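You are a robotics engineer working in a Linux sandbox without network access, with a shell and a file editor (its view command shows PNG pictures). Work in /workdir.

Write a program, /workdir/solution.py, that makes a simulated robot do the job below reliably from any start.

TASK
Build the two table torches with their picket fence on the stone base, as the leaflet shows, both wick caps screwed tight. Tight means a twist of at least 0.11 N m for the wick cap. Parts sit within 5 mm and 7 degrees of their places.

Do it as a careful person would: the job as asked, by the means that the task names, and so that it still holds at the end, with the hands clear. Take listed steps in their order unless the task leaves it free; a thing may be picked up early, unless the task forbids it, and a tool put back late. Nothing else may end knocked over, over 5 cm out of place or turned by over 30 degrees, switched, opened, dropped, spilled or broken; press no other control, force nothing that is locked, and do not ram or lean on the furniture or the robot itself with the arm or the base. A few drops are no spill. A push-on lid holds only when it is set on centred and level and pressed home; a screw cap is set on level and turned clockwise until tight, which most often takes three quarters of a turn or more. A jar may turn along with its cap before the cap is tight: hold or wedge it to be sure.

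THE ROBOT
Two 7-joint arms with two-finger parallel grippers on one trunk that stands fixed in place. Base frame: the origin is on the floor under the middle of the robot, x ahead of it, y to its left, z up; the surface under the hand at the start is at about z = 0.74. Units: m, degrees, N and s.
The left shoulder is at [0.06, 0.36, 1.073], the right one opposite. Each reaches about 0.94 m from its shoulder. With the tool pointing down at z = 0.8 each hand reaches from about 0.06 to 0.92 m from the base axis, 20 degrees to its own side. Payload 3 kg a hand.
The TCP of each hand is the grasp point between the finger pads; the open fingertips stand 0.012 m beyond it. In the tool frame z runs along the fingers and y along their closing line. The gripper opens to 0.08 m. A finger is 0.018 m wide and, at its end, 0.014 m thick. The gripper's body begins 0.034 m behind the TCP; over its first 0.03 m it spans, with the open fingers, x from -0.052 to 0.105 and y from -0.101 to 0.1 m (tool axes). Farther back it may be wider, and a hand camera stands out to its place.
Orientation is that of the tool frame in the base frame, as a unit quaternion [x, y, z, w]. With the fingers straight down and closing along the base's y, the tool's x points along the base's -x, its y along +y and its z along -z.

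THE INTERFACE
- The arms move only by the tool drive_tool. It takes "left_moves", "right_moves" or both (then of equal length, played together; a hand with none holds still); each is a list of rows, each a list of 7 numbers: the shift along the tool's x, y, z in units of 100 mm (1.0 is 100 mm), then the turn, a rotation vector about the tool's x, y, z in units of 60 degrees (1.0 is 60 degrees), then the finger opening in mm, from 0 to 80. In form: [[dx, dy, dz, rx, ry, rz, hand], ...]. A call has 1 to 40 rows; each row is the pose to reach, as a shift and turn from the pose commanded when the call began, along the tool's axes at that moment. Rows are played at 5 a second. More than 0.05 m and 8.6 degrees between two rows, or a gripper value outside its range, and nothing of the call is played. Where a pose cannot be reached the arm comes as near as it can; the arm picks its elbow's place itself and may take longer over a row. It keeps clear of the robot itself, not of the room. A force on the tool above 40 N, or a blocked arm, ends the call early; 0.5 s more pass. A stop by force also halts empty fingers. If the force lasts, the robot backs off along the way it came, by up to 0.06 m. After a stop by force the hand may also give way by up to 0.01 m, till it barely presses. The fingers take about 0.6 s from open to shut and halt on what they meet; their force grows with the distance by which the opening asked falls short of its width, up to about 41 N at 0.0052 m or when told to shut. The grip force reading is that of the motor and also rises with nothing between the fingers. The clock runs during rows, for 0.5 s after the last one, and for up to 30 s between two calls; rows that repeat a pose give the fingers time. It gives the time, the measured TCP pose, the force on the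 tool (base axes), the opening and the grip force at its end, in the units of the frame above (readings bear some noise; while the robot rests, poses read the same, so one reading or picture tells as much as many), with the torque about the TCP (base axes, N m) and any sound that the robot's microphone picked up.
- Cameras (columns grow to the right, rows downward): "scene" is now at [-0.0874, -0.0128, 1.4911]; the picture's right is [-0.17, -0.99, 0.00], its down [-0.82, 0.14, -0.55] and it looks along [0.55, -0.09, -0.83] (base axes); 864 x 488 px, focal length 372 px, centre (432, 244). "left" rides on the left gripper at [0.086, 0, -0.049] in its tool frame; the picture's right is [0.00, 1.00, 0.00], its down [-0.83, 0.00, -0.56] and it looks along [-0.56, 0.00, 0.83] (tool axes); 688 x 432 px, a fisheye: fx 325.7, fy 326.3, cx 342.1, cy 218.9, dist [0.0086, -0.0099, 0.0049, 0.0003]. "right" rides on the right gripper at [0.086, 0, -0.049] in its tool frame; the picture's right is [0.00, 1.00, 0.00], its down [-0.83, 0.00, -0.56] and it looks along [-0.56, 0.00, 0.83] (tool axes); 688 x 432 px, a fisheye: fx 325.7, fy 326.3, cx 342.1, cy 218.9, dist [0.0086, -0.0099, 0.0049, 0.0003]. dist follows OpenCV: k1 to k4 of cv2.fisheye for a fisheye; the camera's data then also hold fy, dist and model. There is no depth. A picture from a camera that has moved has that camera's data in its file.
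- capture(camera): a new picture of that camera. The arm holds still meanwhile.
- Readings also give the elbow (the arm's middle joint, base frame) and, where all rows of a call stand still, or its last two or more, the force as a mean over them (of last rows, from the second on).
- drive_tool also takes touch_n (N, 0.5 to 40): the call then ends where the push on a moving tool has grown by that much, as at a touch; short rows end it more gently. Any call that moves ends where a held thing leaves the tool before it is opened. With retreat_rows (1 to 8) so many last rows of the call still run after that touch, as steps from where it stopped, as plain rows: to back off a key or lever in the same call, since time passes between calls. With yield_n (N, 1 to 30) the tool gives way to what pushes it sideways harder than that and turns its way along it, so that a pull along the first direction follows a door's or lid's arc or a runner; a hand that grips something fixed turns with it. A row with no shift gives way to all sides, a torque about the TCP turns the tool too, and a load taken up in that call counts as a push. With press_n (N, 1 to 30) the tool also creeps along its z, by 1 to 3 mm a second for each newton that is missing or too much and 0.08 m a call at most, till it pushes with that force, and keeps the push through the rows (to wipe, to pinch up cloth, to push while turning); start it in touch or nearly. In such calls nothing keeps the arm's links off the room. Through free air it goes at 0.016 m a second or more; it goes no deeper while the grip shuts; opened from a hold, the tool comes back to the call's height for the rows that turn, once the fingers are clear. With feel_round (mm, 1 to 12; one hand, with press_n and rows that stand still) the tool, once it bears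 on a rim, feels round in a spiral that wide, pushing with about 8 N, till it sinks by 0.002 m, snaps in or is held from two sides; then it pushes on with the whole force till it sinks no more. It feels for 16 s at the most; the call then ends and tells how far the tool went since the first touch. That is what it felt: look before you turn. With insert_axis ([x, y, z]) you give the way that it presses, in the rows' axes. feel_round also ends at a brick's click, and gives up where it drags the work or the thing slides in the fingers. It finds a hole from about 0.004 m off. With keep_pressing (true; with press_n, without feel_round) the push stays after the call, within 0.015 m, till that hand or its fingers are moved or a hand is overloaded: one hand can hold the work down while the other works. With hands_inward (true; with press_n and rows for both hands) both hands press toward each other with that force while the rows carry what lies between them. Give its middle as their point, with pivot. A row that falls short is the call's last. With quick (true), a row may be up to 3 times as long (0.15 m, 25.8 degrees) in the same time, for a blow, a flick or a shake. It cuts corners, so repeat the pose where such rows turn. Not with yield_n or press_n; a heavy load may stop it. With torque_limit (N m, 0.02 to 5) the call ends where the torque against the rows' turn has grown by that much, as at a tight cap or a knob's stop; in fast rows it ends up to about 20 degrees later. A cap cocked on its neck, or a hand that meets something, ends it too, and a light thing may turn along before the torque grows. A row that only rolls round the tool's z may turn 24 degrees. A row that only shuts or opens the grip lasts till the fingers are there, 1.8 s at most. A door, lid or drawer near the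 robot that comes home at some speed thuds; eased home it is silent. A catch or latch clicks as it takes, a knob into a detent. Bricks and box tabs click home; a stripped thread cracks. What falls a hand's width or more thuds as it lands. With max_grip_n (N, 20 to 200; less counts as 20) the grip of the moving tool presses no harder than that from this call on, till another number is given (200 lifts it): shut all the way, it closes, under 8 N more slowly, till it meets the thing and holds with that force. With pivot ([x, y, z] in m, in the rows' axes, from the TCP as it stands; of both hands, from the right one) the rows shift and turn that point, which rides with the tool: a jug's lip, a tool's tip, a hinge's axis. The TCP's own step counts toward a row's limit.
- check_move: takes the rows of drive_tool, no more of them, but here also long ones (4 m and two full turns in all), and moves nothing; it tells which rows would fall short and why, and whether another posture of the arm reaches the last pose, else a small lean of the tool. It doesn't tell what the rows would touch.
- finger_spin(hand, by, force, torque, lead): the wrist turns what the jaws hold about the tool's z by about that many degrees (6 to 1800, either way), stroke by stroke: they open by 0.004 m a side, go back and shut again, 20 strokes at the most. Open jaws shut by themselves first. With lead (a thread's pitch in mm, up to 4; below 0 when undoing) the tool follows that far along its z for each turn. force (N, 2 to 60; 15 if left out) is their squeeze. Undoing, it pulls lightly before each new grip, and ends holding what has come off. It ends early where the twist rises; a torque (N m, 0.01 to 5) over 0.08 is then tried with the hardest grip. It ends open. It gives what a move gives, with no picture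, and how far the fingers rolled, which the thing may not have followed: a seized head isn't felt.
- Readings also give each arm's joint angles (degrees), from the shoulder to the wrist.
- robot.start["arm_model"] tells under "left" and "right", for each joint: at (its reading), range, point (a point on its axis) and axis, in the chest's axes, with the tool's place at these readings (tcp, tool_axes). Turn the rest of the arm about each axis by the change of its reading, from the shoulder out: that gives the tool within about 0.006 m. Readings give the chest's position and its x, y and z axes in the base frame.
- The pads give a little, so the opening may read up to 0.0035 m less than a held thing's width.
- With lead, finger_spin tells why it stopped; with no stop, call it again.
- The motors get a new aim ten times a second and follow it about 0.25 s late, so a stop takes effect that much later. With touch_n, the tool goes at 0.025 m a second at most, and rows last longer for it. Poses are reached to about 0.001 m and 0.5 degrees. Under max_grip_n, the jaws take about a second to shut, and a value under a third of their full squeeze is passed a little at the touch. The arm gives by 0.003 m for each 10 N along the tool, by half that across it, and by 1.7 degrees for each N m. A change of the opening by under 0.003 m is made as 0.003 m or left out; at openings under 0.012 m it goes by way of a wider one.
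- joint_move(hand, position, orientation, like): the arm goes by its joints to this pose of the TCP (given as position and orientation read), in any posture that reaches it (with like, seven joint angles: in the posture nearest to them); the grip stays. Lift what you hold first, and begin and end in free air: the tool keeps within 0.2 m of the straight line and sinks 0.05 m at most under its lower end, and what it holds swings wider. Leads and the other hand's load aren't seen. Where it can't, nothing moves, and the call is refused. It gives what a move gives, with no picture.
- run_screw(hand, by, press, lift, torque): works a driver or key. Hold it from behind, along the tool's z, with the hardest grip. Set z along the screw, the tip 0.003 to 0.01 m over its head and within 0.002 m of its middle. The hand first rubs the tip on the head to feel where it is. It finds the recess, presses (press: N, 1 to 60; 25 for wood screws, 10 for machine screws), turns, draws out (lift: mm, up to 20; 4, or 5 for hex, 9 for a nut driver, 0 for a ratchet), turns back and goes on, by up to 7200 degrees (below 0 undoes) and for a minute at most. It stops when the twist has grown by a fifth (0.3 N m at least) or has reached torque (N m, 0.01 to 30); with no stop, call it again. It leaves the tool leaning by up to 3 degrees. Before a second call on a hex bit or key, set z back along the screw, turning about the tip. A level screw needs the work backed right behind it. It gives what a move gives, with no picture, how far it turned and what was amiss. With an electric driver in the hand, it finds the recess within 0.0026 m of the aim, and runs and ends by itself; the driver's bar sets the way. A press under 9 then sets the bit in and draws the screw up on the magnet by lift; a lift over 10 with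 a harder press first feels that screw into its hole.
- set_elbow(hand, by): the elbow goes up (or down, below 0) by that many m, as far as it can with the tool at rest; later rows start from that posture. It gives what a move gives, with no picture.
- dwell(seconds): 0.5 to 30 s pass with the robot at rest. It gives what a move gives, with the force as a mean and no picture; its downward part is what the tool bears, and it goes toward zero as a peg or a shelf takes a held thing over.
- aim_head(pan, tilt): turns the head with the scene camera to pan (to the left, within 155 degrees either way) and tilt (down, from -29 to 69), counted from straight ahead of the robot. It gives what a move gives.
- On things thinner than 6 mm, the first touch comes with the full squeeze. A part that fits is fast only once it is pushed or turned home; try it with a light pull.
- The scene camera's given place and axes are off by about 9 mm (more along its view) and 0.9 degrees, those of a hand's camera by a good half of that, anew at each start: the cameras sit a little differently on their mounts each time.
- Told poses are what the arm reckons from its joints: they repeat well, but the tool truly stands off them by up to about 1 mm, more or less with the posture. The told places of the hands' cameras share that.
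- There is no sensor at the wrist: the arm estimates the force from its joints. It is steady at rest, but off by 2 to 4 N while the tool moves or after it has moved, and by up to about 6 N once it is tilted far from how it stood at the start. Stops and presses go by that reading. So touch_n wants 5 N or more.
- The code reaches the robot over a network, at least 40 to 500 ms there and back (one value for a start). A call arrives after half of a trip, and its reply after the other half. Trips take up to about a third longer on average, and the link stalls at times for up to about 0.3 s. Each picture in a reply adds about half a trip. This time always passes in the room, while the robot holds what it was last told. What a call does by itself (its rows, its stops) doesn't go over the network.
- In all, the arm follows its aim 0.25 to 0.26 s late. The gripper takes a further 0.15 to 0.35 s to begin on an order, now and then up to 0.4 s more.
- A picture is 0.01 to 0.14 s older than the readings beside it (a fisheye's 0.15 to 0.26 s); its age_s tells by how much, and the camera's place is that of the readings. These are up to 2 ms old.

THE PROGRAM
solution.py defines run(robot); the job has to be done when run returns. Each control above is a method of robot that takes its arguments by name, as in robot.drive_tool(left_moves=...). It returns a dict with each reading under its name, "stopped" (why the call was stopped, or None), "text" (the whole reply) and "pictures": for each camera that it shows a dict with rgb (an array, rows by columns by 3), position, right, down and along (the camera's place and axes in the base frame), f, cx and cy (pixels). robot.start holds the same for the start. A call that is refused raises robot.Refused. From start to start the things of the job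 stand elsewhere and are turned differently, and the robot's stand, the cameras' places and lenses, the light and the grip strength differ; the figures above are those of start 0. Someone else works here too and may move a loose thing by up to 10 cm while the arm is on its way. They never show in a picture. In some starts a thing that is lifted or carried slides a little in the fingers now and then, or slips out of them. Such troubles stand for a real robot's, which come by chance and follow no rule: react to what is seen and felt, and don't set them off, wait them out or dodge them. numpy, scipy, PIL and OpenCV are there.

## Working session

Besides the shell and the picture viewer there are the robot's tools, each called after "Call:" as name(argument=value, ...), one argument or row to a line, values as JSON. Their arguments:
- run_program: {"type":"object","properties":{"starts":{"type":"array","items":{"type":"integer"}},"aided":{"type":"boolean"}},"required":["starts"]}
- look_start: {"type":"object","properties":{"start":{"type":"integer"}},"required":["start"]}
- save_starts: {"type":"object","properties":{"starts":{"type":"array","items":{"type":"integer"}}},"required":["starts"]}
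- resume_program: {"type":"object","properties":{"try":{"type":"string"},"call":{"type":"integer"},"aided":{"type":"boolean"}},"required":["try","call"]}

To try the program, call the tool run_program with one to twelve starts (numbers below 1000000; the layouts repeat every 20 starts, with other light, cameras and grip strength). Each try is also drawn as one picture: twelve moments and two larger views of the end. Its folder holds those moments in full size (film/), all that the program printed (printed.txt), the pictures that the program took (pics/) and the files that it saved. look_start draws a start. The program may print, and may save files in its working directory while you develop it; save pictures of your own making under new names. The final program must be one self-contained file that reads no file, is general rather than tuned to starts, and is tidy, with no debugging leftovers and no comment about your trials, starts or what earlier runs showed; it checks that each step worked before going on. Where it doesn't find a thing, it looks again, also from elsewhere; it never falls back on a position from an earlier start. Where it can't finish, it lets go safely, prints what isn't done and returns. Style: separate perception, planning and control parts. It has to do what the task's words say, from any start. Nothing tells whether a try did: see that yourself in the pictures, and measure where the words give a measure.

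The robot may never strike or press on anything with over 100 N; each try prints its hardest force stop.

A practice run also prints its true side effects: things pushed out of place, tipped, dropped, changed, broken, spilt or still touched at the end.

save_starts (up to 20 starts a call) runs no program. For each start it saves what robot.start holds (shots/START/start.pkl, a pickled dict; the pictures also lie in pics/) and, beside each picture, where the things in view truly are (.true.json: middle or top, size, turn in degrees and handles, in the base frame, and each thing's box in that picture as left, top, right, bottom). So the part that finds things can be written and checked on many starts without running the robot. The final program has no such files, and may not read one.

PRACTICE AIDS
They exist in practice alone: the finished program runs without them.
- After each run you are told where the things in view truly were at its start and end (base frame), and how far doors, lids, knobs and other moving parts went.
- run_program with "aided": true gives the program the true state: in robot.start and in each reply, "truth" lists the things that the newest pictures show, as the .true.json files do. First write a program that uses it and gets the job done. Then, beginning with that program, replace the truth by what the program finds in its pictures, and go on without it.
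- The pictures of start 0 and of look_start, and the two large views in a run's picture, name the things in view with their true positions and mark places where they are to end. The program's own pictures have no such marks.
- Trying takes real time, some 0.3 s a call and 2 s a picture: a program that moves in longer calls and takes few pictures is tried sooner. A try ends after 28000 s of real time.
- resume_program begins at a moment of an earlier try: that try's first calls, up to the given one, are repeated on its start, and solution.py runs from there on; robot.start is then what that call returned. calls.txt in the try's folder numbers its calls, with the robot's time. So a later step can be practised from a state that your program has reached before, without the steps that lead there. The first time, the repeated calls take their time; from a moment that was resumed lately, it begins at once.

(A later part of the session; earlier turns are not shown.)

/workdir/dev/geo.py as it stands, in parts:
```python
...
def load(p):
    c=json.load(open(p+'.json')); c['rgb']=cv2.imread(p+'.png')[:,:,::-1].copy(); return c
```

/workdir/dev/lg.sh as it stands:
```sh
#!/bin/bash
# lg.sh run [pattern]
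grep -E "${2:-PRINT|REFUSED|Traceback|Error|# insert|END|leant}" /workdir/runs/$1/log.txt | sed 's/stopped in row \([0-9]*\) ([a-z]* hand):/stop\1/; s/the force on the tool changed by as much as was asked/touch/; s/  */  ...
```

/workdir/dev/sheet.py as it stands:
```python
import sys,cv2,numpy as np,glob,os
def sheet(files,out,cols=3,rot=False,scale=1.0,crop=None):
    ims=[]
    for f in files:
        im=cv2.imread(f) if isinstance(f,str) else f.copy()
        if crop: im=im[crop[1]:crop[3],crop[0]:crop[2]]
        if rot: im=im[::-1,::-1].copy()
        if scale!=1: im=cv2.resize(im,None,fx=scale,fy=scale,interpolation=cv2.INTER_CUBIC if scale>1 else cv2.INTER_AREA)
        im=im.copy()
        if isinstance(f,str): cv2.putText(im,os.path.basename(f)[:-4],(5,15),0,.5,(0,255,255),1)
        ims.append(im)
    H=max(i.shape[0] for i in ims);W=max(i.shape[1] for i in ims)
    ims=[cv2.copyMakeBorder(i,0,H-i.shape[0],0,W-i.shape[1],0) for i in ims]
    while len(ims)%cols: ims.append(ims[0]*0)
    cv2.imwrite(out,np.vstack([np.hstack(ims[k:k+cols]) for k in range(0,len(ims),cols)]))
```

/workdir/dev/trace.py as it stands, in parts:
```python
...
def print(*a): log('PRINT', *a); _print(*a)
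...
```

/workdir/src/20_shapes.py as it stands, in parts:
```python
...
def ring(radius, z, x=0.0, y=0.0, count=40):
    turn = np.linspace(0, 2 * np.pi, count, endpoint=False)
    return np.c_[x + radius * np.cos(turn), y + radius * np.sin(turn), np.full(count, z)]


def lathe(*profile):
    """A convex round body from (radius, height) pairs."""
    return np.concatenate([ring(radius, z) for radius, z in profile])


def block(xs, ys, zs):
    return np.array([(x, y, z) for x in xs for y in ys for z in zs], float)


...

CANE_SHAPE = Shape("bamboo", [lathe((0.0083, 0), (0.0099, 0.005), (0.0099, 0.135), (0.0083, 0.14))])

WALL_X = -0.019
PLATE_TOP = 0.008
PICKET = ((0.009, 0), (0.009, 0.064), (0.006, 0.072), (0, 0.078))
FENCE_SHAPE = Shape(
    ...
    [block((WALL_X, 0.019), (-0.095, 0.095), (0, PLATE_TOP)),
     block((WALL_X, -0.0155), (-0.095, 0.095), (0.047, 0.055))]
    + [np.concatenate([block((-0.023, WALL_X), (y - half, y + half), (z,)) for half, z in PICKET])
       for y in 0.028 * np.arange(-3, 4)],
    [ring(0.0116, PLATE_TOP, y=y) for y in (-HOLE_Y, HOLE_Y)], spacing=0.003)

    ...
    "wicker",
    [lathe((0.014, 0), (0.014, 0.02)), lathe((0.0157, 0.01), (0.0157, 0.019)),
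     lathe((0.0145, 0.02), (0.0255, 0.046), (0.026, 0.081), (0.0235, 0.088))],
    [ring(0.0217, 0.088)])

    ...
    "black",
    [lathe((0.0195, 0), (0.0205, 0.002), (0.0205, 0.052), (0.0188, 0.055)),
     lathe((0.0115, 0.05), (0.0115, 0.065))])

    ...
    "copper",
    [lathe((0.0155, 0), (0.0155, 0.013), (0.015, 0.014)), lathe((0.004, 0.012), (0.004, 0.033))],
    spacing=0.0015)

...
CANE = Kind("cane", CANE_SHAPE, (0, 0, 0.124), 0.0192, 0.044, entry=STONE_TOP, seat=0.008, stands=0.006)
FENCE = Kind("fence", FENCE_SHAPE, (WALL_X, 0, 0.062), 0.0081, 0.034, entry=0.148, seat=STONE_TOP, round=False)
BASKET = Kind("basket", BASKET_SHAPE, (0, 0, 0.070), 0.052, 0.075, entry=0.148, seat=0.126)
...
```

```bash
cd /workdir && for r in 016_start10; do dev/lg.sh $r "fit |PRINT|# " 190 | head -90; done
```

```text
[0 0] fit stone n1 sup 1.00 at [493.6 40.9 740. ] lean 0.0 yaw 0.2 by [-6.4 0.9 0. ] [0. 0. 0.2] 
[28 42] fit stone n5 sup 0.94 at [498.5 30.5 739.9] lean 0.0 yaw 0.0 by [-5.1 -0.3 -0.1] [0. 0. 0.] [-5. -0.5 -1.1] [-1.04, -0.06, -0.58]
[28 42] fit stone n5 sup 0.97 at [500.9 29.2 740.3] lean 0.0 yaw -0.1 by [-2.7 -1.7 0.3] [ 0. -0. -0.1] [-4.3 -3.1 -7. ] [-0.01, 0.44, 0.18]
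[28 42] fit stone n10 sup 0.66 at [500.9 30.4 740. ] lean 0.0 yaw -0.1 by [0. 1.2 0. ] [ 0. 0. -0.] 
[28 42] fit cane n10 sup 0.56 at [441.7 294.6 746. ] lean 0.0 yaw 0.0 by [-1.9 -1.3 0. ] [0. 0. 0.] ERR [-2.3 0.6 0. ] tilt 0
[28 42] fit cane n10 sup 0.56 at [438.7 370.5 746. ] lean 0.0 yaw 0.0 by [ 0.1 -0.4 0. ] [0. 0. 0.] ERR [ 2.7 12.5 0. ] tilt 0
[28 42] fit fence n10 sup 0.60 at [366.7 51.7 740. ] lean 0.0 yaw 7.8 by [-1.7 1.1 0. ] [0. 0. 0.3] ERR [-0.3 0.5 0. ] tilt 0
[28 42] fit basket n10 sup 0.74 at [349.9 243.7 740. ] lean 0.0 yaw 0.0 by [ 1.3 -2.2 0. ] [0. 0. 0.] ERR [-1.1 0.7 0. ] tilt 0
[28 42] fit basket n10 sup 0.74 at [485.5 212.8 740. ] lean 0.0 yaw 0.0 by [-3.1 -3.1 0. ] [0. 0. 0.] ERR [-0.5 0.8 0. ] tilt 0
[28 42] fit canister n10 sup 0.91 at [ 491.6 -368.9 740. ] lean 0.0 yaw 0.0 by [-2. 0.2 0. ] [0. 0. 0.] ERR [-0.4 -0.9 -0.5] tilt 0
[28 42] fit canister n10 sup 0.89 at [ 571.4 -172. 740. ] lean 0.0 yaw 0.0 by [-2.2 2.1 0. ] [0. 0. 0.] ERR [ 0.4 -1. -0.5] tilt 0
[28 42] fit cap n10 sup 0.79 at [ 472.9 -142.7 740. ] lean 0.0 yaw 0.0 by [-0.7 1.4 0. ] [0. 0. 0.] ERR [ 0.9 -1.7 0.5] tilt 0
[28 42] fit cap n10 sup 0.89 at [ 426.4 -286.2 740. ] lean 0.0 yaw 0.0 by [ 2.8 -2.1 0. ] [0. 0. 0.] ERR [ 0.4 -0.2 0.5] tilt 0
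[28 42] # find_parts [('cane', [-6.0, 26.0]), ('cane', [-6.0, 34.0]), ('fence', [-13.0, 2.0]), ('basket', [-15.0, 21.0]), ('basket', [-2.0, 18.0]), ('canister', [-1.0, -40.0]), ('canister', 
[28 42] # map_room (4013, array([-565., 625.]), None) cpu 1.2
[28 42] # transfer ('basket', array([-1.5, 18.2]), 'left pitch 0 yaw -45 0 cost 0.55 via 000') cpu 0.8
[28 42] # transfer ('canister', array([ 7.1, -20.2]), 'right pitch 0 yaw 0 0 cost 0.41 via 000') cpu 0.9
[28 42] # transfer ('cap', array([ -2.8, -17.3]), 'right pitch 0 yaw 60 0 cost 0.84 via 000') cpu 1.0
[28 42] # transfer ('cane', array([-5.9, 26.4]), 'left pitch 0 yaw -45 0 cost 0.54 via 000') cpu 0.8
[28 42] # transfer ('cane', array([-6.2, 34. ]), 'left pitch 0 yaw -45 0 cost 0.53 via 000') cpu 0.6
[30 56] fit cane n1 sup 0.45 at [441.4 378.5 746. ] lean 0.0 yaw 0.0 by [2.7 8. 0. ] [0. 0. 0.] ERR [ 5.4 20.5 0. ] tilt 0
[30 56] PRINT Trying to fit the left cane: the cane is no longer where it was.
[56 96] fit stone n10 sup 0.64 at [501.2 30.4 740. ] lean 0.0 yaw -0.1 by [0.3 0. 0. ] [ 0. 0. -0.] 
[56 96] fit cane n10 sup 0.59 at [441.7 295.4 746. ] lean 0.0 yaw 0.0 by [-1.9 -0.5 0. ] [0. 0. 0.] ERR [-2.3 1.4 0. ] tilt 0
[56 96] fit cane n10 sup 0.65 at [437.2 367.4 746. ] lean 0.0 yaw 0.0 by [-1.4 -3.5 0. ] [0. 0. 0.] ERR [1.2 9.4 0. ] tilt 0
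[56 96] fit fence n10 sup 0.58 at [366.4 52.1 740. ] lean 0.0 yaw 8.3 by [-2. 1.5 0. ] [0. 0. 0.8] ERR [-0.6 0.8 0. ] tilt 0
[56 96] fit basket n10 sup 0.69 at [349.6 243.5 740. ] lean 0.0 yaw 0.0 by [ 1. -2.4 0. ] [0. 0. 0.] ERR [-1.4 0.5 0. ] tilt 0
[56 96] fit basket n10 sup 0.71 at [485.6 212.6 740. ] lean 0.0 yaw 0.0 by [2. 1.7 0. ] [0. 0. 0.] ERR [-0.4 0.6 0. ] tilt 0
[56 96] fit canister n10 sup 0.86 at [ 492. -369.1 740. ] lean 0.0 yaw 0.0 by [-1.6 0. 0. ] [0. 0. 0.] ERR [ 0. -1.1 -0.5] tilt 0
[56 96] fit canister n10 sup 0.84 at [ 571.7 -172.3 740. ] lean 0.0 yaw 0.0 by [-1.9 1.9 0. ] [0. 0. 0.] ERR [ 0.7 -1.3 -0.5] tilt 0
[56 96] fit cap n10 sup 0.76 at [ 473.1 -142.8 740. ] lean 0.0 yaw 0.0 by [-0.5 1.3 0. ] [0. 0. 0.] ERR [ 1.1 -1.8 0.5] tilt 0
[56 96] fit cap n10 sup 0.80 at [ 426.9 -286.3 740. ] lean 0.0 yaw 0.0 by [-1.7 -2.2 0. ] [0. 0. 0.] ERR [ 0.9 -0.3 0.5] tilt 0
[56 96] # find_parts [('cane', [-6.0, 27.0]), ('cane', [-6.0, 34.0]), ('fence', [-13.0, 2.0]), ('basket', [-15.0, 21.0]), ('basket', [-2.0, 18.0]), ('canister', [-1.0, -40.0]), ('canister', 
[56 96] # map_room (4088, array([-565., 625.]), None) cpu 1.2
[56 96] # transfer ('basket', array([-1.6, 18.2]), 'left pitch 0 yaw -45 0 cost 0.55 via 000') cpu 0.8
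[56 96] # transfer ('canister', array([ 7. , -20.3]), 'right pitch 0 yaw 0 0 cost 0.41 via 000') cpu 1.0
[56 96] # transfer ('cap', array([ -2.8, -17.3]), 'right pitch 0 yaw 60 0 cost 0.84 via 000') cpu 1.0
[56 96] # transfer ('cane', array([-6. , 26.5]), 'left pitch 0 yaw -45 0 cost 0.57 via 000') cpu 0.8
[56 96] # transfer ('cane', array([-6.4, 33.7]), 'left pitch 0 yaw -45 0 cost 0.56 via 000') cpu 0.6
[58 109] fit cane n1 sup 0.78 at [435.3 357.8 746. ] lean 0.0 yaw 0.0 by [-1.9 -9.6 0. ] [0. 0. 0.] ERR [-0.7 -0.2 0. ] tilt 0
[60 114] fit cane n1 sup 0.77 at [436.7 356.5 746. ] lean 0.0 yaw 0.0 by [ 1.4 -1.3 0. ] [0. 0. 0.] ERR [ 0.7 -1.5 0. ] tilt 0
[68 127] fit cane HELD n2 sup 0.92 at [499. 100.6 800.9] lean 1.3 yaw 45.2 by [-0.4 -0. 0.1] [-0.2 1.3 -0. ] ERR [-0.4 0.5 -1.1] tilt 0
[68 127] fit stone n2 sup 1.00 at [498.4 30.5 740. ] lean 0.0 yaw 0.1 by [-2.8 0.1 0. ] [0. 0. 0.2] ERR [-1.6 0.5 0. ] tilt 0
[70 134] # insert ('cane', 'foot-seat -0.3') cpu 0.2
[73 138] fit cane n1 sup 0.93 at [498.3 100.6 747.7] lean 0.7 yaw 45.1 by [ 0.4 0. -0.3] [ 0.5 0.4 -0. ] ERR [-0.9 0.5 -0.3] tilt 0
[74 141] # transfer ('cane', array([-5.7, 26.5]), 'left pitch 0 yaw 0 0 cost 0.35 via 000') cpu 0.8
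[76 144] fit cane n1 sup 0.86 at [442.9 294.5 746. ] lean 0.0 yaw 0.0 by [ 1.2 -0.9 0. ] [0. 0. 0.] ERR [-1.1 0.5 0. ] tilt 0
[78 150] fit cane n1 sup 0.76 at [444.1 294.4 746. ] lean 0.0 yaw 0.0 by [ 1.3 -0. 0. ] [0. 0. 0.] ERR [0.1 0.4 0. ] tilt 0
[86 164] fit cane HELD n2 sup 0.99 at [496.8 -39.8 801.4] lean 1.2 yaw 0.8 by [-0.8 -0. -0.1] [-0. 1.4 -0. ] ERR [0.2 0.4 0.4] tilt 0
[86 164] fit stone n2 sup 0.91 at [498.6 30.6 740. ] lean 0.0 yaw 0.0 by [0.2 0. 0. ] [ 0. 0. -0.] ERR [-1.4 0.6 0. ] tilt 0
[88 170] # insert ('cane', 'foot-seat 0.2') cpu 0.2
[91 174] fit cane n1 sup 0.96 at [500.1 -39.1 747.5] lean 0.3 yaw 0.9 by [-0. -0.1 -0.5] [0.2 0.2 0. ] ERR [ 0.4 0.7 -0.5] tilt 0
[92 179] # transfer ('fence', array([-13.2, 2.2]), 'left pitch 0 yaw -81 -89 cost 3.82 via 000') cpu 0.2
[94 183] fit fence n1 sup 0.68 at [366.2 52.7 740. ] lean 0.0 yaw 6.9 by [-0.2 0.7 0. ] [ 0. 0. -1.3] ERR [-0.8 1.5 0. ] tilt 0
[95 187] PRINT Trying to fit the picket fence: the hand met something on its way to the fence.
[121 228] fit stone n10 sup 0.68 at [500.9 29.7 740. ] lean 0.0 yaw -0.0 by [ 2.2 -0.8 0. ] [ 0. 0. -0.1] 
[121 228] fit fence n10 sup 0.40 at [356.3 -30.4 740. ] lean 0.0 yaw -172.4 by [-3.2 -3.3 0. ] [0. 0. 0.1] ERR [4.3 0.9 0. ] tilt 0
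[121 228] fit fence n10 sup 0.69 at [356.7 -31.1 740. ] lean 0.0 yaw 7.2 by [ 2.9 -2.4 0. ] [ 0. 0. -0.3] ERR [ 0.8 -0.4 0. ] tilt 0
[121 228] fit basket n10 sup 0.73 at [349.5 243. 740. ] lean 0.0 yaw 0.0 by [ 0.8 -2.9 0. ] [0. 0. 0.] ERR [-1.5 -0. 0. ] tilt 0
[121 228] fit basket n10 sup 0.71 at [485.1 212.6 740. ] lean 0.0 yaw 0.0 by [1.5 1.7 0. ] [0. 0. 0.] ERR [-0.9 0.6 0. ] tilt 0
[121 228] fit canister n10 sup 0.80 at [ 492.2 -369.2 740. ] lean 0.0 yaw 0.0 by [-1.4 -0. 0. ] [0. 0. 0.] ERR [ 0.2 -1.2 -0.5] tilt 0
[121 228] fit canister n10 sup 0.80 at [ 571.8 -172.2 740. ] lean 0.0 yaw 0.0 by [-1.8 1.9 0. ] [0. 0. 0.] ERR [ 0.8 -1.2 -0.5] tilt 0
[121 228] fit cap n10 sup 0.75 at [ 472.9 -142.7 740. ] lean 0.0 yaw 0.0 by [-0.7 -3.5 0. ] [0. 0. 0.] ERR [ 0.9 -1.7 0.5] tilt 0
[121 228] fit cap n10 sup 0.83 at [ 426.6 -286.5 740. ] lean 0.0 yaw 0.0 by [ 3. -2.3 0. ] [0. 0. 0.] ERR [ 0.6 -0.5 0.5] tilt 0
[121 228] # find_parts [('fence', [-14.0, -6.0]), ('basket', [-15.0, 21.0]), ('basket', [-2.0, 18.0]), ('canister', [-1.0, -40.0]), ('canister', [7.0, -20.0]), ('cap', [-3.0, -17.0]), ('cap'
[121 228] # map_room (3880, array([-565., 625.]), None) cpu 1.1
[121 228] # transfer ('basket', array([-1.6, 18.3]), 'left pitch 0 yaw -45 0 cost 0.55 via 000') cpu 0.8
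[121 228] # transfer ('canister', array([ 7.1, -20.2]), 'right pitch 0 yaw 0 0 cost 0.42 via 000') cpu 0.9
[121 228] # transfer ('cap', array([ -2.8, -17.2]), 'right pitch 0 yaw 60 0 cost 0.84 via 000') cpu 0.9
[121 228] # transfer ('fence', array([-14.4, -6.1]), 'left pitch 0 yaw -82 -90 cost 3.89 via 000') cpu 0.2
[123 241] fit fence n1 sup 0.63 at [354.9 -29.1 740. ] lean 0.0 yaw 7.2 by [-1.6 2.2 0. ] [0. 0. 0.] ERR [-1.1 1.6 0. ] tilt 0
[125 246] fit fence n1 sup 0.57 at [354.7 -30.1 740. ] lean 0.0 yaw 7.1 by [-0.3 -0.9 0. ] [ 0. 0. -0.1] ERR [-1.3 0.6 0. ] tilt 0
[133 259] fit fence HELD n2 sup 0.64 at [500.5 29.4 915.2] lean 2.1 yaw 0.2 by [-0.6 -0.4 -2.8] [ 1.8 0.5 -0.2] ERR [-1.2 0.1 2.2] tilt 2
[133 259] fit stone n2 sup 0.99 at [498.1 30.6 740. ] lean 0.0 yaw 0.1 by [-2.7 0.8 0. ] [0. 0. 0.1] ERR [-1.9 0.6 0. ] tilt 0
[133 259] fit cane n2 sup 0.91 at [497.8 100.6 747.7] lean 0.5 yaw 45.1 by [-0.2 0.2 -0. ] [-0.1 -0.1 -0. ] ERR [-1.6 0.5 -0.3] tilt 0
[133 259] fit cane n2 sup 0.93 at [499. -39.4 747.5] lean 0.5 yaw 0.9 by [-0.6 -0.3 0. ] [ 0.3 -0.4 0. ] ERR [-1.2 0. -0.5] tilt 0
[135 268] # insert ('fence', 'foot-seat 2.2') cpu 0.3
[138 273] fit fence n1 sup 0.63 at [499.6 30.5 776.5] lean 0.5 yaw 0.0 by [0. 0.7 0.5] [ 0.1 -0.5 0.2] ERR [-1.7 0.5 0.5] tilt 0
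[139 277] # transfer ('basket', array([-14.9, 21.2]), 'left pitch -12 yaw 0 0 cost 1.01 via 000') cpu 1.4
[139 277] # transfer ('basket', array([-1.3, 18.2]), 'left pitch 0 yaw -45 0 cost 0.56 via 000') cpu 0.9
[141 283] fit basket n1 sup 0.58 at [485.1 212. 740. ] lean 0.0 yaw 0.0 by [-0. -0.6 0. ] [0. 0. 0.] ERR [-0.9 0. 0. ] tilt 0
[143 288] fit basket n1 sup 0.49 at [485.1 212.9 740. ] lean 0.0 yaw 0.0 by [0.1 0.9 0. ] [0. 0. 0.] ERR [-0.9 0.9 0. ] tilt 0
[143 288] PRINT Trying to fit the left basket: the basket is no longer where it was.
[169 329] fit stone n10 sup 0.66 at [500.9 30.1 740. ] lean 0.0 yaw -0.1 by [ 2.8 -0.5 0. ] [ 0. 0. -0.1] 
[169 329] fit basket n10 sup 0.73 at [349.5 243.1 740. ] lean 0.0 yaw 0.0 by [ 0.9 -2.8 0. ] [0. 0. 0.] ERR [-1.5 0.1 0. ] tilt 0
[169 329] fit basket n10 sup 0.73 at [485.1 212.7 740. ] lean 0.0 yaw 0.0 by [1.5 1.8 0. ] [0. 0. 0.] ERR [-0.9 0.7 0. ] tilt 0
[169 329] fit canister n10 sup 0.88 at [ 491.3 -368.4 740. ] lean 0.0 yaw 0.0 by [-2.3 0.7 0. ] [0. 0. 0.] ERR [-0.7 -0.4 -0.5] tilt 0
[169 329] fit canister n10 sup 0.87 at [ 571.5 -172. 740. ] lean 0.0 yaw 0.0 by [-2.1 2.1 0. ] [0. 0. 0.] ERR [ 0.5 -1. -0.5] tilt 0
[169 329] fit cap n10 sup 0.76 at [ 472.8 -142.6 740. ] lean 0.0 yaw 0.0 by [-0.8 1.5 0. ] [0. 0. 0.] ERR [ 0.8 -1.6 0.5] tilt 0
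[169 329] fit cap n10 sup 0.82 at [ 426.5 -286.1 740. ] lean 0.0 yaw 0.0 by [ 2.9 -2. 0. ] [0. 0. 0.] ERR [ 0.5 -0.1 0.5] tilt 0
```

```bash
cd /workdir && cat dev/lib.py dev/dimfit.py; cat build.sh; ls runs/016_start10 | head -30
```

```text
import glob,json,os,sys,time,pickle
for _f in sorted(glob.glob('/workdir/src/*.py')): exec(compile(open(_f).read(),_f,'exec'))
np.set_printoptions(precision=4, suppress=True, linewidth=200)
from sheet import sheet
def pic(p):
    c=json.load(open(p[:-4]+'.json')); c['rgb']=cv2.imread(p)[:,:,::-1].copy(); return c
CAM=np.eye(4); CAM[:3,:3]=np.array([[0,1,0],[-.8276,0,-.5613],[-.5613,0,.8276]]).T; CAM[:3,3]=[.086,0,-.049]
def vload(p):
    v=View(pic(p)); v.name=p
    if 'scene' not in p: v.tool=v.told@np.linalg.inv(CAM)
    return v
def draw(view,items,scale=1,crop=None,hiders=()):
    im=cv2.resize(view.rgb[:,:,::-1],None,fx=scale,fy=scale,interpolation=cv2.INTER_CUBIC); allp=[]
    for k,(shape,frame) in enumerate(items):
        px,_,_=edge_rows(shape,frame,view,hiders,frame); px=(px+.5)*scale-.5; allp.append(px)
        for x,y in px: cv2.circle(im,(int(x*16),int(y*16)),14 if scale>1 else 8,[(255,0,255),(255,255,0),(0,0,255)][k%3],-1,cv2.LINE_AA,4)
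    if crop:
        P=np.concatenate(allp)
        if len(P)==0: P=np.zeros((1,2))
        c=((P.min(0)+P.max(0))/2).astype(int); im=cv2.getRectSubPix(im,crop,(float(c[0]),float(c[1])))
    return im[::-1,::-1].copy() if view.fisheye is not None else im
def things(run): 
    T={}
    for t in json.load(open(run+'/truth.json')): T.setdefault(t['name'].split()[-1],[]).append(t)
    return T
def hand_views(run,h): return [vload(p) for p in sorted(glob.glob(f'{run}/pics/*_{h}.png')) if '/000_' not in p]
def calibrated(run):
    T=things(run); c=np.array(T['stone'][0]['centre']); F=placed([c[0],c[1],TABLE]); out={}
    for h in ('left','right'):
        V=hand_views(run,h)
        f=fit_outline(STONE.shape,F,V,(.004,.004,.0005,.05,.05,1),mount_slack=(.004,.004,.005,.4,.4,.4))
        for v in V: v.correct(f.mount)
        out[h]=V
    return T,out
def rectify(view,origin,ex,ey,xr,yr,res=0.0002,grid=0.01):
    X,Y=np.meshgrid(np.arange(xr[0],xr[1],res),np.arange(yr[1],yr[0],-res))
    im=cv2.remap(view.rgb[:,:,::-1].copy(),view.project(origin+X[...,None]*ex+Y[...,None]*ey).astype(np.float32),None,cv2.INTER_CUBIC)
    im=(255*(im/255.)**0.7).astype(np.uint8)
    for x in np.arange(np.ceil(xr[0]/grid)*grid,xr[1],grid):
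        for y in np.arange(np.ceil(yr[0]/grid)*grid,yr[1],grid):
            p=(int(round((x-xr[0])/res)),int(round((yr[1]-y)/res))); cv2.drawMarker(im,p,(0,0,255) if abs(x)<1e-6 or abs(y)<1e-6 else (255,255,0),0,5,1)
    return im
RUNS=[r for r in sorted(glob.glob('/workdir/runs/013_*')) if os.path.exists(r+'/truth.json')]
KD={k.name:k for k in (STONE,*PARTS)}; SH={n:k.shape for n,k in KD.items()}
def true_frame(name,t):
    o=np.array(t['centre']); o[2]=t['foot_top_z'][0]; F=placed(o,t['yaw']+90 if name in('fence','stone','holder') else 0)
    return F@placed([.002,0,0]) if name=='fence' else F
from show import *
def cap(p): return Shape('copper',[lathe((p['r0'],0),(.016,p['z1']),(.016,p['z2']),(p['r3'],p['z3'])),lathe((p['rw0'],p['zw0']),(p['rw'],p['zw1']),(p['rt'],p['h']))],[ring(p['re'],p['ze'])],spacing=.0015)
def canister(p): return Shape('black',[lathe((p['r0'],0),(.021,p['z1']),(.021,p['z2']),(p['r3'],p['z3'])),lathe((p['rn'],.05),(p['rn'],p['zn']),(p['rt'],.065))])
def basket(p): return Shape('wicker',[lathe((p['r0'],0),(p['r0'],.02)),lathe((p['r1'],p['z1']),(p['r1'],p['z2'])),lathe((p['r3'],p['z3']),(p['r4'],p['z4']),(p['r5'],p['z5']),(p['r6'],.088))],[ring(p['re'],.088)])
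def cane(p): return Shape('bamboo',[lathe((p['r0'],0),(.01,p['z1']),(.01,p['z2']),(p['r3'],.14))],[])
def fence(p):
    PK=((p['w'],0),(p['w'],p['z1']),(p['w2'],p['z2']),(0,p['h']))
    return Shape('white',[block((p['xw'],p['xb']),(-p['L'],p['L']),(0,p['t'])),block((p['xw'],p['xr']),(-p['L'],p['L']),(p['r0'],p['r1']))]+[np.concatenate([block((p['xf'],p['xw']),(y-h,y+h),(z,)) for h,z in PK]) for y in p['pitch']*np.arange(-3,4)],[ring(p['rh'],p['t'],y=y) for y in (-.07,.07)],spacing=.003)
P0=dict(cap=dict(r0=.0154,z1=.0008,z2=.013,r3=.0148,z3=.0142,rw0=.0044,zw0=.019,rw=.0051,zw1=.030,rt=.0035,h=.033,re=.0156,ze=.0139),
 canister=dict(r0=.0196,z1=.002,z2=.052,r3=.0196,z3=.055,rn=.0126,zn=.063,rt=.0114),
 basket=dict(r0=.0144,r1=.016,z1=.011,z2=.018,r3=.015,z3=.0205,r4=.026,z4=.0455,r5=.0262,z5=.0813,r6=.0236,re=.022),
 cane=dict(r0=.0083,r=.0099,z1=.005,z2=.135,r3=.0083),
 fence=dict(w=.009,z1=.064,w2=.006,z2=.072,h=.078,xw=-.019,xb=.019,L=.095,t=.008,xr=-.0155,r0=.047,r1=.055,xf=-.023,pitch=.028,rh=.0116))
def fingers(v,w): return [(FINGER_SHAPE,v.tool@placed((0,0,0),y)@placed((0,w/2,0))) for y in (0,180)]
def data(name,runs,placed_too=False):
    D=[]
    for r in runs:
        for run in glob.glob('/workdir/runs/'+r):
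            M,F=mounts(run)
            for f in F:
                W=np.array(f['frame'])
                if f['name']==name and f['views']<=2 and f['support']>.28 and (f['held'] or W[2,3]<.75):
                    v=getview(run,f['n'],M); k=KD[name]; v.hiders=fingers(v,k.width if f['held'] else k.opening)
                    if name=='cane' and not f['held']: continue
                    D.append([[v],W,f['held']])
            if name in('fence','basket'):
                n=min(f['n'] for f in F if f['views']==10); C=[int(l.split('[')[1].split()[0]) for l in open(run+'/log.txt') if '  capture' in l]
                V=[getview(run,c,M) for c in C if c<=n][1:]
                for f in F:
                    if f['n']==n and f['name']==name and f['support']>.5: D+=[[[v],np.array(f['frame']),False] for v in V if length(v.eye-np.array(f['frame'])[:3,3])<.33 and v.shows(v.project(apply(np.array(f['frame']),SH[name].corners))).all()]
    return D
def refit(sh,D,name):
    s=[]
    for d in D:
        V,W,held=d; t=1.5 if held else .2
        f=fit_outline(sh,W,V,(.002,.002,.0015,t,t,name=='fence')); d[1]=f.frame; s.append(round(float(f.support),2))
    return s
def score(sh,D):
    o=[]
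    for V,W,_ in D:
        px,nm,_=edge_rows(sh,W,V[0],(),W)
        if len(px)<5: continue
        e=V[0].edge_strength(px,nm,3); off,pk=nearest_edges(e,1.5); o.append(np.mean(np.minimum(pk,1)*np.exp(-.5*(off/.9)**2)))
    return np.mean(o)
if __name__=='__main__':
    name=sys.argv[1]; D=data(name,sys.argv[2:]); p=dict(P0[name]); mk=globals()[name]; print(len(D),refit(mk(p),D,name))
    for step in (.0008,.0005,.0003,.0003,.00015):
        best=score(mk(p),D)
        for k in p:
            for sg in (1,-1):
                while True:
                    q=dict(p); q[k]+=sg*step/(3 if k=='pitch' else 1); s=score(mk(q),D)
                    if s>best+2e-4: best,p=s,q
                    else: break
        s=refit(mk(p),D,name)
    print(round(best,3),s,{k:round(v,4) for k,v in p.items()})
    D.sort(key=lambda d:length(d[0][0].eye-d[1][:3,3])); sheet([draw(d[0][0],[(mk(p),d[1])],2,(400,560)) for d in D[:6:2]+D[-1:]],f'../view/{name}.png',cols=4)
#!/bin/bash
cd /workdir; if [ "$1" = final ]; then cat src/*.py > solution.py; else cat src/*.py dev/trace.py "$@" > solution.py; fi; python3 -m py_compile solution.py && wc -l solution.py
calls.txt
film
film.png
fits.json
log.txt
pics
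printed.txt
room121.npy
room169.npy
room28.npy
room285.npy
room320.npy
room356.npy
room56.npy
solution.py
```

```bash
cd /workdir && python3 - <<'E'
import re
p='src/20_shapes.py'; s=open(p).read()
s=s.replace('[lathe((0.0083, 0), (0.0099, 0.005), (0.0099, 0.135), (0.0083, 0.14))]','[lathe((0.0083, 0), (0.01, 0.0037), (0.01, 0.1363), (0.0083, 0.14))]')
s=s.replace('PICKET = ((0.009, 0), (0.009, 0.064), (0.006, 0.072), (0, 0.078))','PICKET = ((0.009, 0), (0.009, 0.0634), (0.0059, 0.072), (0, 0.0785))')
s=s.replace('block((WALL_X, -0.0155), (-0.095, 0.095), (0.047, 0.055))','block((WALL_X, -0.0147), (-0.095, 0.095), (0.0465, 0.0558))')
s=s.replace('ring(0.0116, PLATE_TOP, y=y)','ring(0.0106, PLATE_TOP, y=y)')
s=s.replace('''    [lathe((0.014, 0), (0.014, 0.02)), lathe((0.0157, 0.01), (0.0157, 0.019)),
     lathe((0.0145, 0.02), (0.0255, 0.046), (0.026, 0.081), (0.0235, 0.088))],
    [ring(0.0217, 0.088)])''','''    [lathe((0.0149, 0), (0.0149, 0.02)), lathe((0.016, 0.011), (0.016, 0.018)),
     lathe((0.0158, 0.0207), (0.026, 0.0455), (0.0262, 0.0815), (0.0234, 0.088))],
    [ring(0.022, 0.088)])''')
s=s.replace('''    [lathe((0.0195, 0), (0.0205, 0.002), (0.0205, 0.052), (0.0188, 0.055)),
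     lathe((0.0115, 0.05), (0.0115, 0.065))])''','''    [lathe((0.0196, 0), (0.021, 0.0019), (0.021, 0.0528), (0.0196, 0.055)),
     lathe((0.0126, 0.05), (0.0126, 0.0622), (0.0114, 0.065))])''')
s=s.replace('''    [lathe((0.0155, 0), (0.0155, 0.013), (0.015, 0.014)), lathe((0.004, 0.012), (0.004, 0.033))],
    spacing=0.0015)''','''    [lathe((0.0151, 0), (0.016, 0.0005), (0.016, 0.0135), (0.014, 0.015)),
     lathe((0.0046, 0.0192), (0.0051, 0.0304), (0.0035, 0.033))],
    [ring(0.0153, 0.0142)], spacing=0.0015)''')
s=s.replace('(WALL_X, 0, 0.062), 0.0081, 0.034','(-0.021, 0, 0.07), 0.0036, 0.03')
open(p,'w').write(s)
E
cat dev/t_surv.py; cd dev; python3 show.py 016_start10 30 58 && echo ok
```

```text
from lib import *
from geo import start,stone
import t_plan
ST=[(0.0,.35,1.08,0,-20),(-.03,.35,1.06,-70,0),(-.03,.10,.99,-80,0),(-.07,.04,.97,0,0),(-.03,.04,1.03,55,0)]
for i in (0,1,3,9,7,8,2,18):
  w,pl=t_plan.synth(i); c=w.stone.place; s=''
  for h in SIDES:
   for lift in (0,1):
    sd=SIDES[h]; q=pl.parked[h]; cur=pl.park[h]; ob=pl.obstacles(h,[w.stone]+w.loose); g=[];gh=[]
    sts=[Stance(np.array([np.clip(c[0]+dx,.42,.62),c[1]+sd*dy,max(z,1.06*lift)]),sd*yaw,p) for dx,dy,z,yaw,p in ST]+[pl.park[h]]
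    for st in sts:
        P=pl.kinematics[h].follow(q,route([cur,st]))
        if P is None: g.append(None); continue
        B=[pl.kinematics[h].body(x) for x in P]
        g.append(int(1000*min(ob.from_arm(b[1]) for b in B))); gh.append(int(1000*min(ob.from_hand(b[0],hand_boxes(.08)) for b in B))); q=P[-1]; cur=st
    print(i,c[:2],h,lift,g,gh,(q-pl.parked[h]).round())
ok
```

View /workdir/view/a.png

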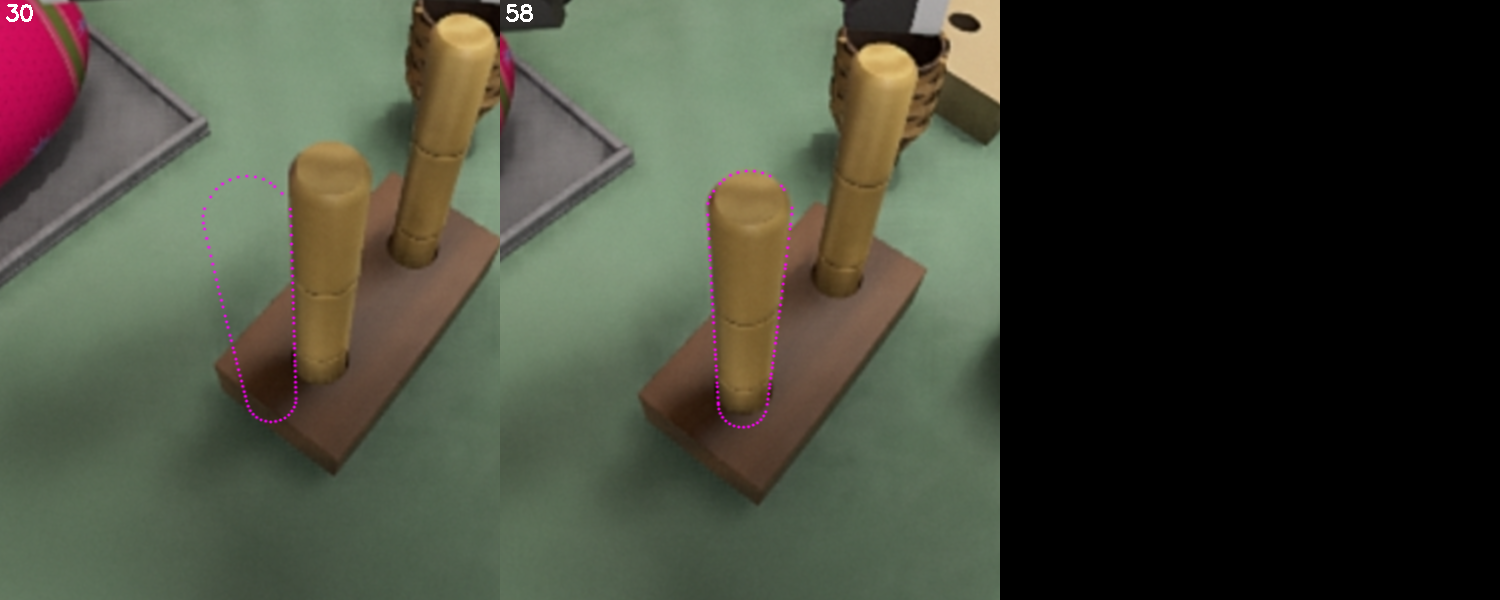

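```bash
cd /workdir && sed -n 1,40p dev/geo.py | cut -c1-200; cat dev/t_plan.py | cut -c1-220; python3 -c "
import json;print(json.dumps(json.load(open('/workdir/shots/10/pics/000_scene.true.json')))[:900])"; ls shots/10 shots/10/pics
```

```text
import numpy as np, json, pickle, cv2
np.set_printoptions(precision=4, suppress=True, linewidth=200)
def axes(c): return np.array([c['right'],c['down'],c['along']],float)
def rays(c,uv):
    uv=np.atleast_2d(np.array(uv,float))
    x=(uv[:,0]-c['cx'])/c['f']; y=(uv[:,1]-c['cy'])/c.get('fy',c['f'])
    if 'dist' in c:
        r=np.hypot(x,y)+1e-12; t=r.copy(); k=c['dist']
        for _ in range(5): t=r/(1+k[0]*t**2+k[1]*t**4+k[2]*t**6+k[3]*t**8)
        d=np.c_[x/r*np.sin(t),y/r*np.sin(t),np.cos(t)]
    else:
        d=np.c_[x,y,np.ones_like(x)]; d/=np.linalg.norm(d,axis=1)[:,None]
    return d@axes(c)
def proj(c,P):
    q=(np.atleast_2d(P)-np.array(c['position']))@axes(c).T
    if 'dist' in c:
        r=np.hypot(q[:,0],q[:,1])+1e-12; t=np.arctan2(r,q[:,2]); k=c['dist']
        s=t*(1+k[0]*t**2+k[1]*t**4+k[2]*t**6+k[3]*t**8)/r
    else: s=1/q[:,2]
    return np.c_[c['cx']+c['f']*q[:,0]*s,c['cy']+c.get('fy',c['f'])*q[:,1]*s]
def onz(c,uv,z):
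    d=rays(c,uv); p=np.array(c['position']); return p+d*((z-p[2])/d[:,2])[:,None]
def tri(os_,ds):
    A=sum(np.eye(3)-np.outer(d,d) for d in ds); b=sum((np.eye(3)-np.outer(d,d))@o for o,d in zip(os_,ds))
    x=np.linalg.solve(A,b); return x,[np.linalg.norm(np.cross(x-o,d)) for o,d in zip(os_,ds)]
def start(i): return pickle.load(open(f'/workdir/shots/{i}/start.pkl','rb'))
def truth(i):
    th={}
    for c in ('scene','left','right'):
        for t in json.load(open(f'/workdir/shots/{i}/pics/000_{c}.true.json'))['things']: th[(t['name'],tuple(t['centre']))]=t
    return list(th.values())
def stone(i): return np.array([t for t in truth(i) if 'stone' in t['name']][0]['centre'])*[1,1,0]
def load(p):
    c=json.load(open(p+'.json')); c['rgb']=cv2.imread(p+'.png')[:,:,::-1].copy(); return c
from lib import *
from geo import start,truth,stone
from types import SimpleNamespace as NS
LIKE=eval(os.environ.get('LIKE','(-25,-15,25,135,5,60,0)'))
def boxpts(F,sx,sy,h):
    g=np.stack(np.meshgrid(np.linspace(-sx/2,sx/2,int(sx/.01)+1),np.linspace(-sy/2,sy/2,int(sy/.01)+1),np.linspace(0,h,int(h/.01)+1)),-1).reshape(-1,3)
    g=g[(np.abs(g[:,0])>sx/2-1e-6)|(np.abs(g[:,1])>sy/2-1e-6)|(g[:,2]>h-1e-6)]; return apply(F,g)
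def synth(i,shift=(0,0)):
    T={}
    for t in truth(i): t=dict(t); t['centre']=np.array(t['centre'])+[*shift,0]; T.setdefault(t['name'].split()[-1],[]).append(t)
    c=T['stone'][0]['centre']; P=[]; T.setdefault('leaflet',[dict(centre=c+[.32,-.27,0],yaw=-90,size=[.42,.193])])
    for n,h in (('leaflet',.25),('holder',.03)):
        t=T[n][0]; P.append(boxpts(placed([*t['centre'][:2],TABLE],t['yaw']),*t['size'][:2],h))
    P.append(boxpts(placed([c[0]+.15,c[1]+.38,TABLE]),.14,.22,.02)); u=np.random.default_rng(0).normal(size=(1200,3)); P.append(u/length(u)[:,None]*[.06,.095,.07]+[c[0]+.145,c[1]+.38,.80])
    rim,d=trace(np.array([(.105,.7,0),(.116,.314,0),(.2,.2,0),(.568,-.234,0),(.9,.7,0)])+[c[0],c[1],PARASOL_RIM],.012)
    P+=[rim+r*(np.cross(UP,d)+UP) for r in (0,.02,.04,.06)]
    P=np.concatenate(P); P=P[P[:,0]<c[0]+.3]
    w=NS(room=np.c_[P,np.full(len(P),.003)],sides=(c[1]-.555,c[1]+.62),stone=Thing(STONE,true_frame('stone',T['stone'][0])))
    w.loose=[Thing(k,true_frame(k.name,t)) for k in PARTS for t in T.get(k.name,[])]
    st=start(i); K={h:Kinematics(st,h) for h in SIDES}; parked={}
    for h in SIDES:
        q=np.array(LIKE,float); parked[h]=K[h].follow(q,glide(K[h].forward(q)[0],park_stance(h,c).frame))[-1]
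    return w,Planner({h:NS(kinematics=K[h],park=park_stance(h,c),parked=parked[h]) for h in SIDES},w)
if __name__=='__main__':
  for i in map(int,sys.argv[1:]):
    w,pl=synth(i); built=[w.stone]; loose=list(w.loose); print('start',i,w.stone.place[:2],len(loose),pl.parked['right'].round())
    for k in PARTS:
        for th,y in zip(sorted([t for t in loose if t.kind is k],key=lambda t:-t.place[1]),(HOLE_Y,-HOLE_Y) if k.round else (0,)):
            goal=w.stone.frame@placed([0,y,k.seat]); loose.remove(th); t=time.time(); p=pl.transfer(th,goal,built+loose)
            print('  %8s'%k.name,(th.place-w.stone.place)[:2].round(2),'NONE' if p is None else '%5s pitch %3d yaw %4d %4d cost %.2f via %d%d%d'%(p.hand,p.grasp.pitch,p.grasp.yaw,p.release.yaw,p.cost,len(p.to_grasp)>1,le
            built.append(Thing(k,goal))
            if k is CAP:
                t=time.time(); s=pl.screwing(goal[:3,3],built+loose); print('  screw',s and (s.holder,s.ready.yaw,s.grip.yaw),'%.1fs'%(time.time()-t),end='')
            print()
{"time_s": 0.0, "things": [{"name": "small picket fence", "centre": [0.365, 0.051, 0.779], "size": [0.19, 0.043, 0.078], "yaw": -83.0, "tilt": 0, "foot_top_z": [0.74, 0.818], "box": [365, 273, 456, 301]}, {"name": "bamboo cane", "centre": [0.436, 0.358, 0.816], "size": [0.02, 0.02, 0.14], "yaw": -83.0, "tilt": 0, "foot_top_z": [0.746, 0.886], "box": [254, 216, 281, 256]}, {"name": "torch basket", "centre": [0.486, 0.212, 0.784], "size": [0.053, 0.053, 0.088], "yaw": 98.0, "tilt": 0, "foot_top_z": [0.74, 0.828], "box": [328, 211, 355, 249]}, {"name": "torch canister", "centre": [0.492, -0.368, 0.773], "size": [0.042, 0.042, 0.065], "yaw": 122.0, "tilt": 0, "foot_top_z": [0.74, 0.805], "box": [580, 226, 606, 253]}, {"name": "bamboo cane", "centre": [0.444, 0.294, 0.816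], "size": [0.02, 0.02, 0.14], "yaw": -83.0, "tilt": 0, "foot_top_z": [0.746, 0.886], "box": [286, 214, 310, 254]}, {"name"
shots/10:
pics
start.pkl

shots/10/pics:
000_left.json
000_left.png
000_left.true.json
000_right.json
000_right.png
000_right.true.json
000_scene.json
000_scene.png
000_scene.true.json
```

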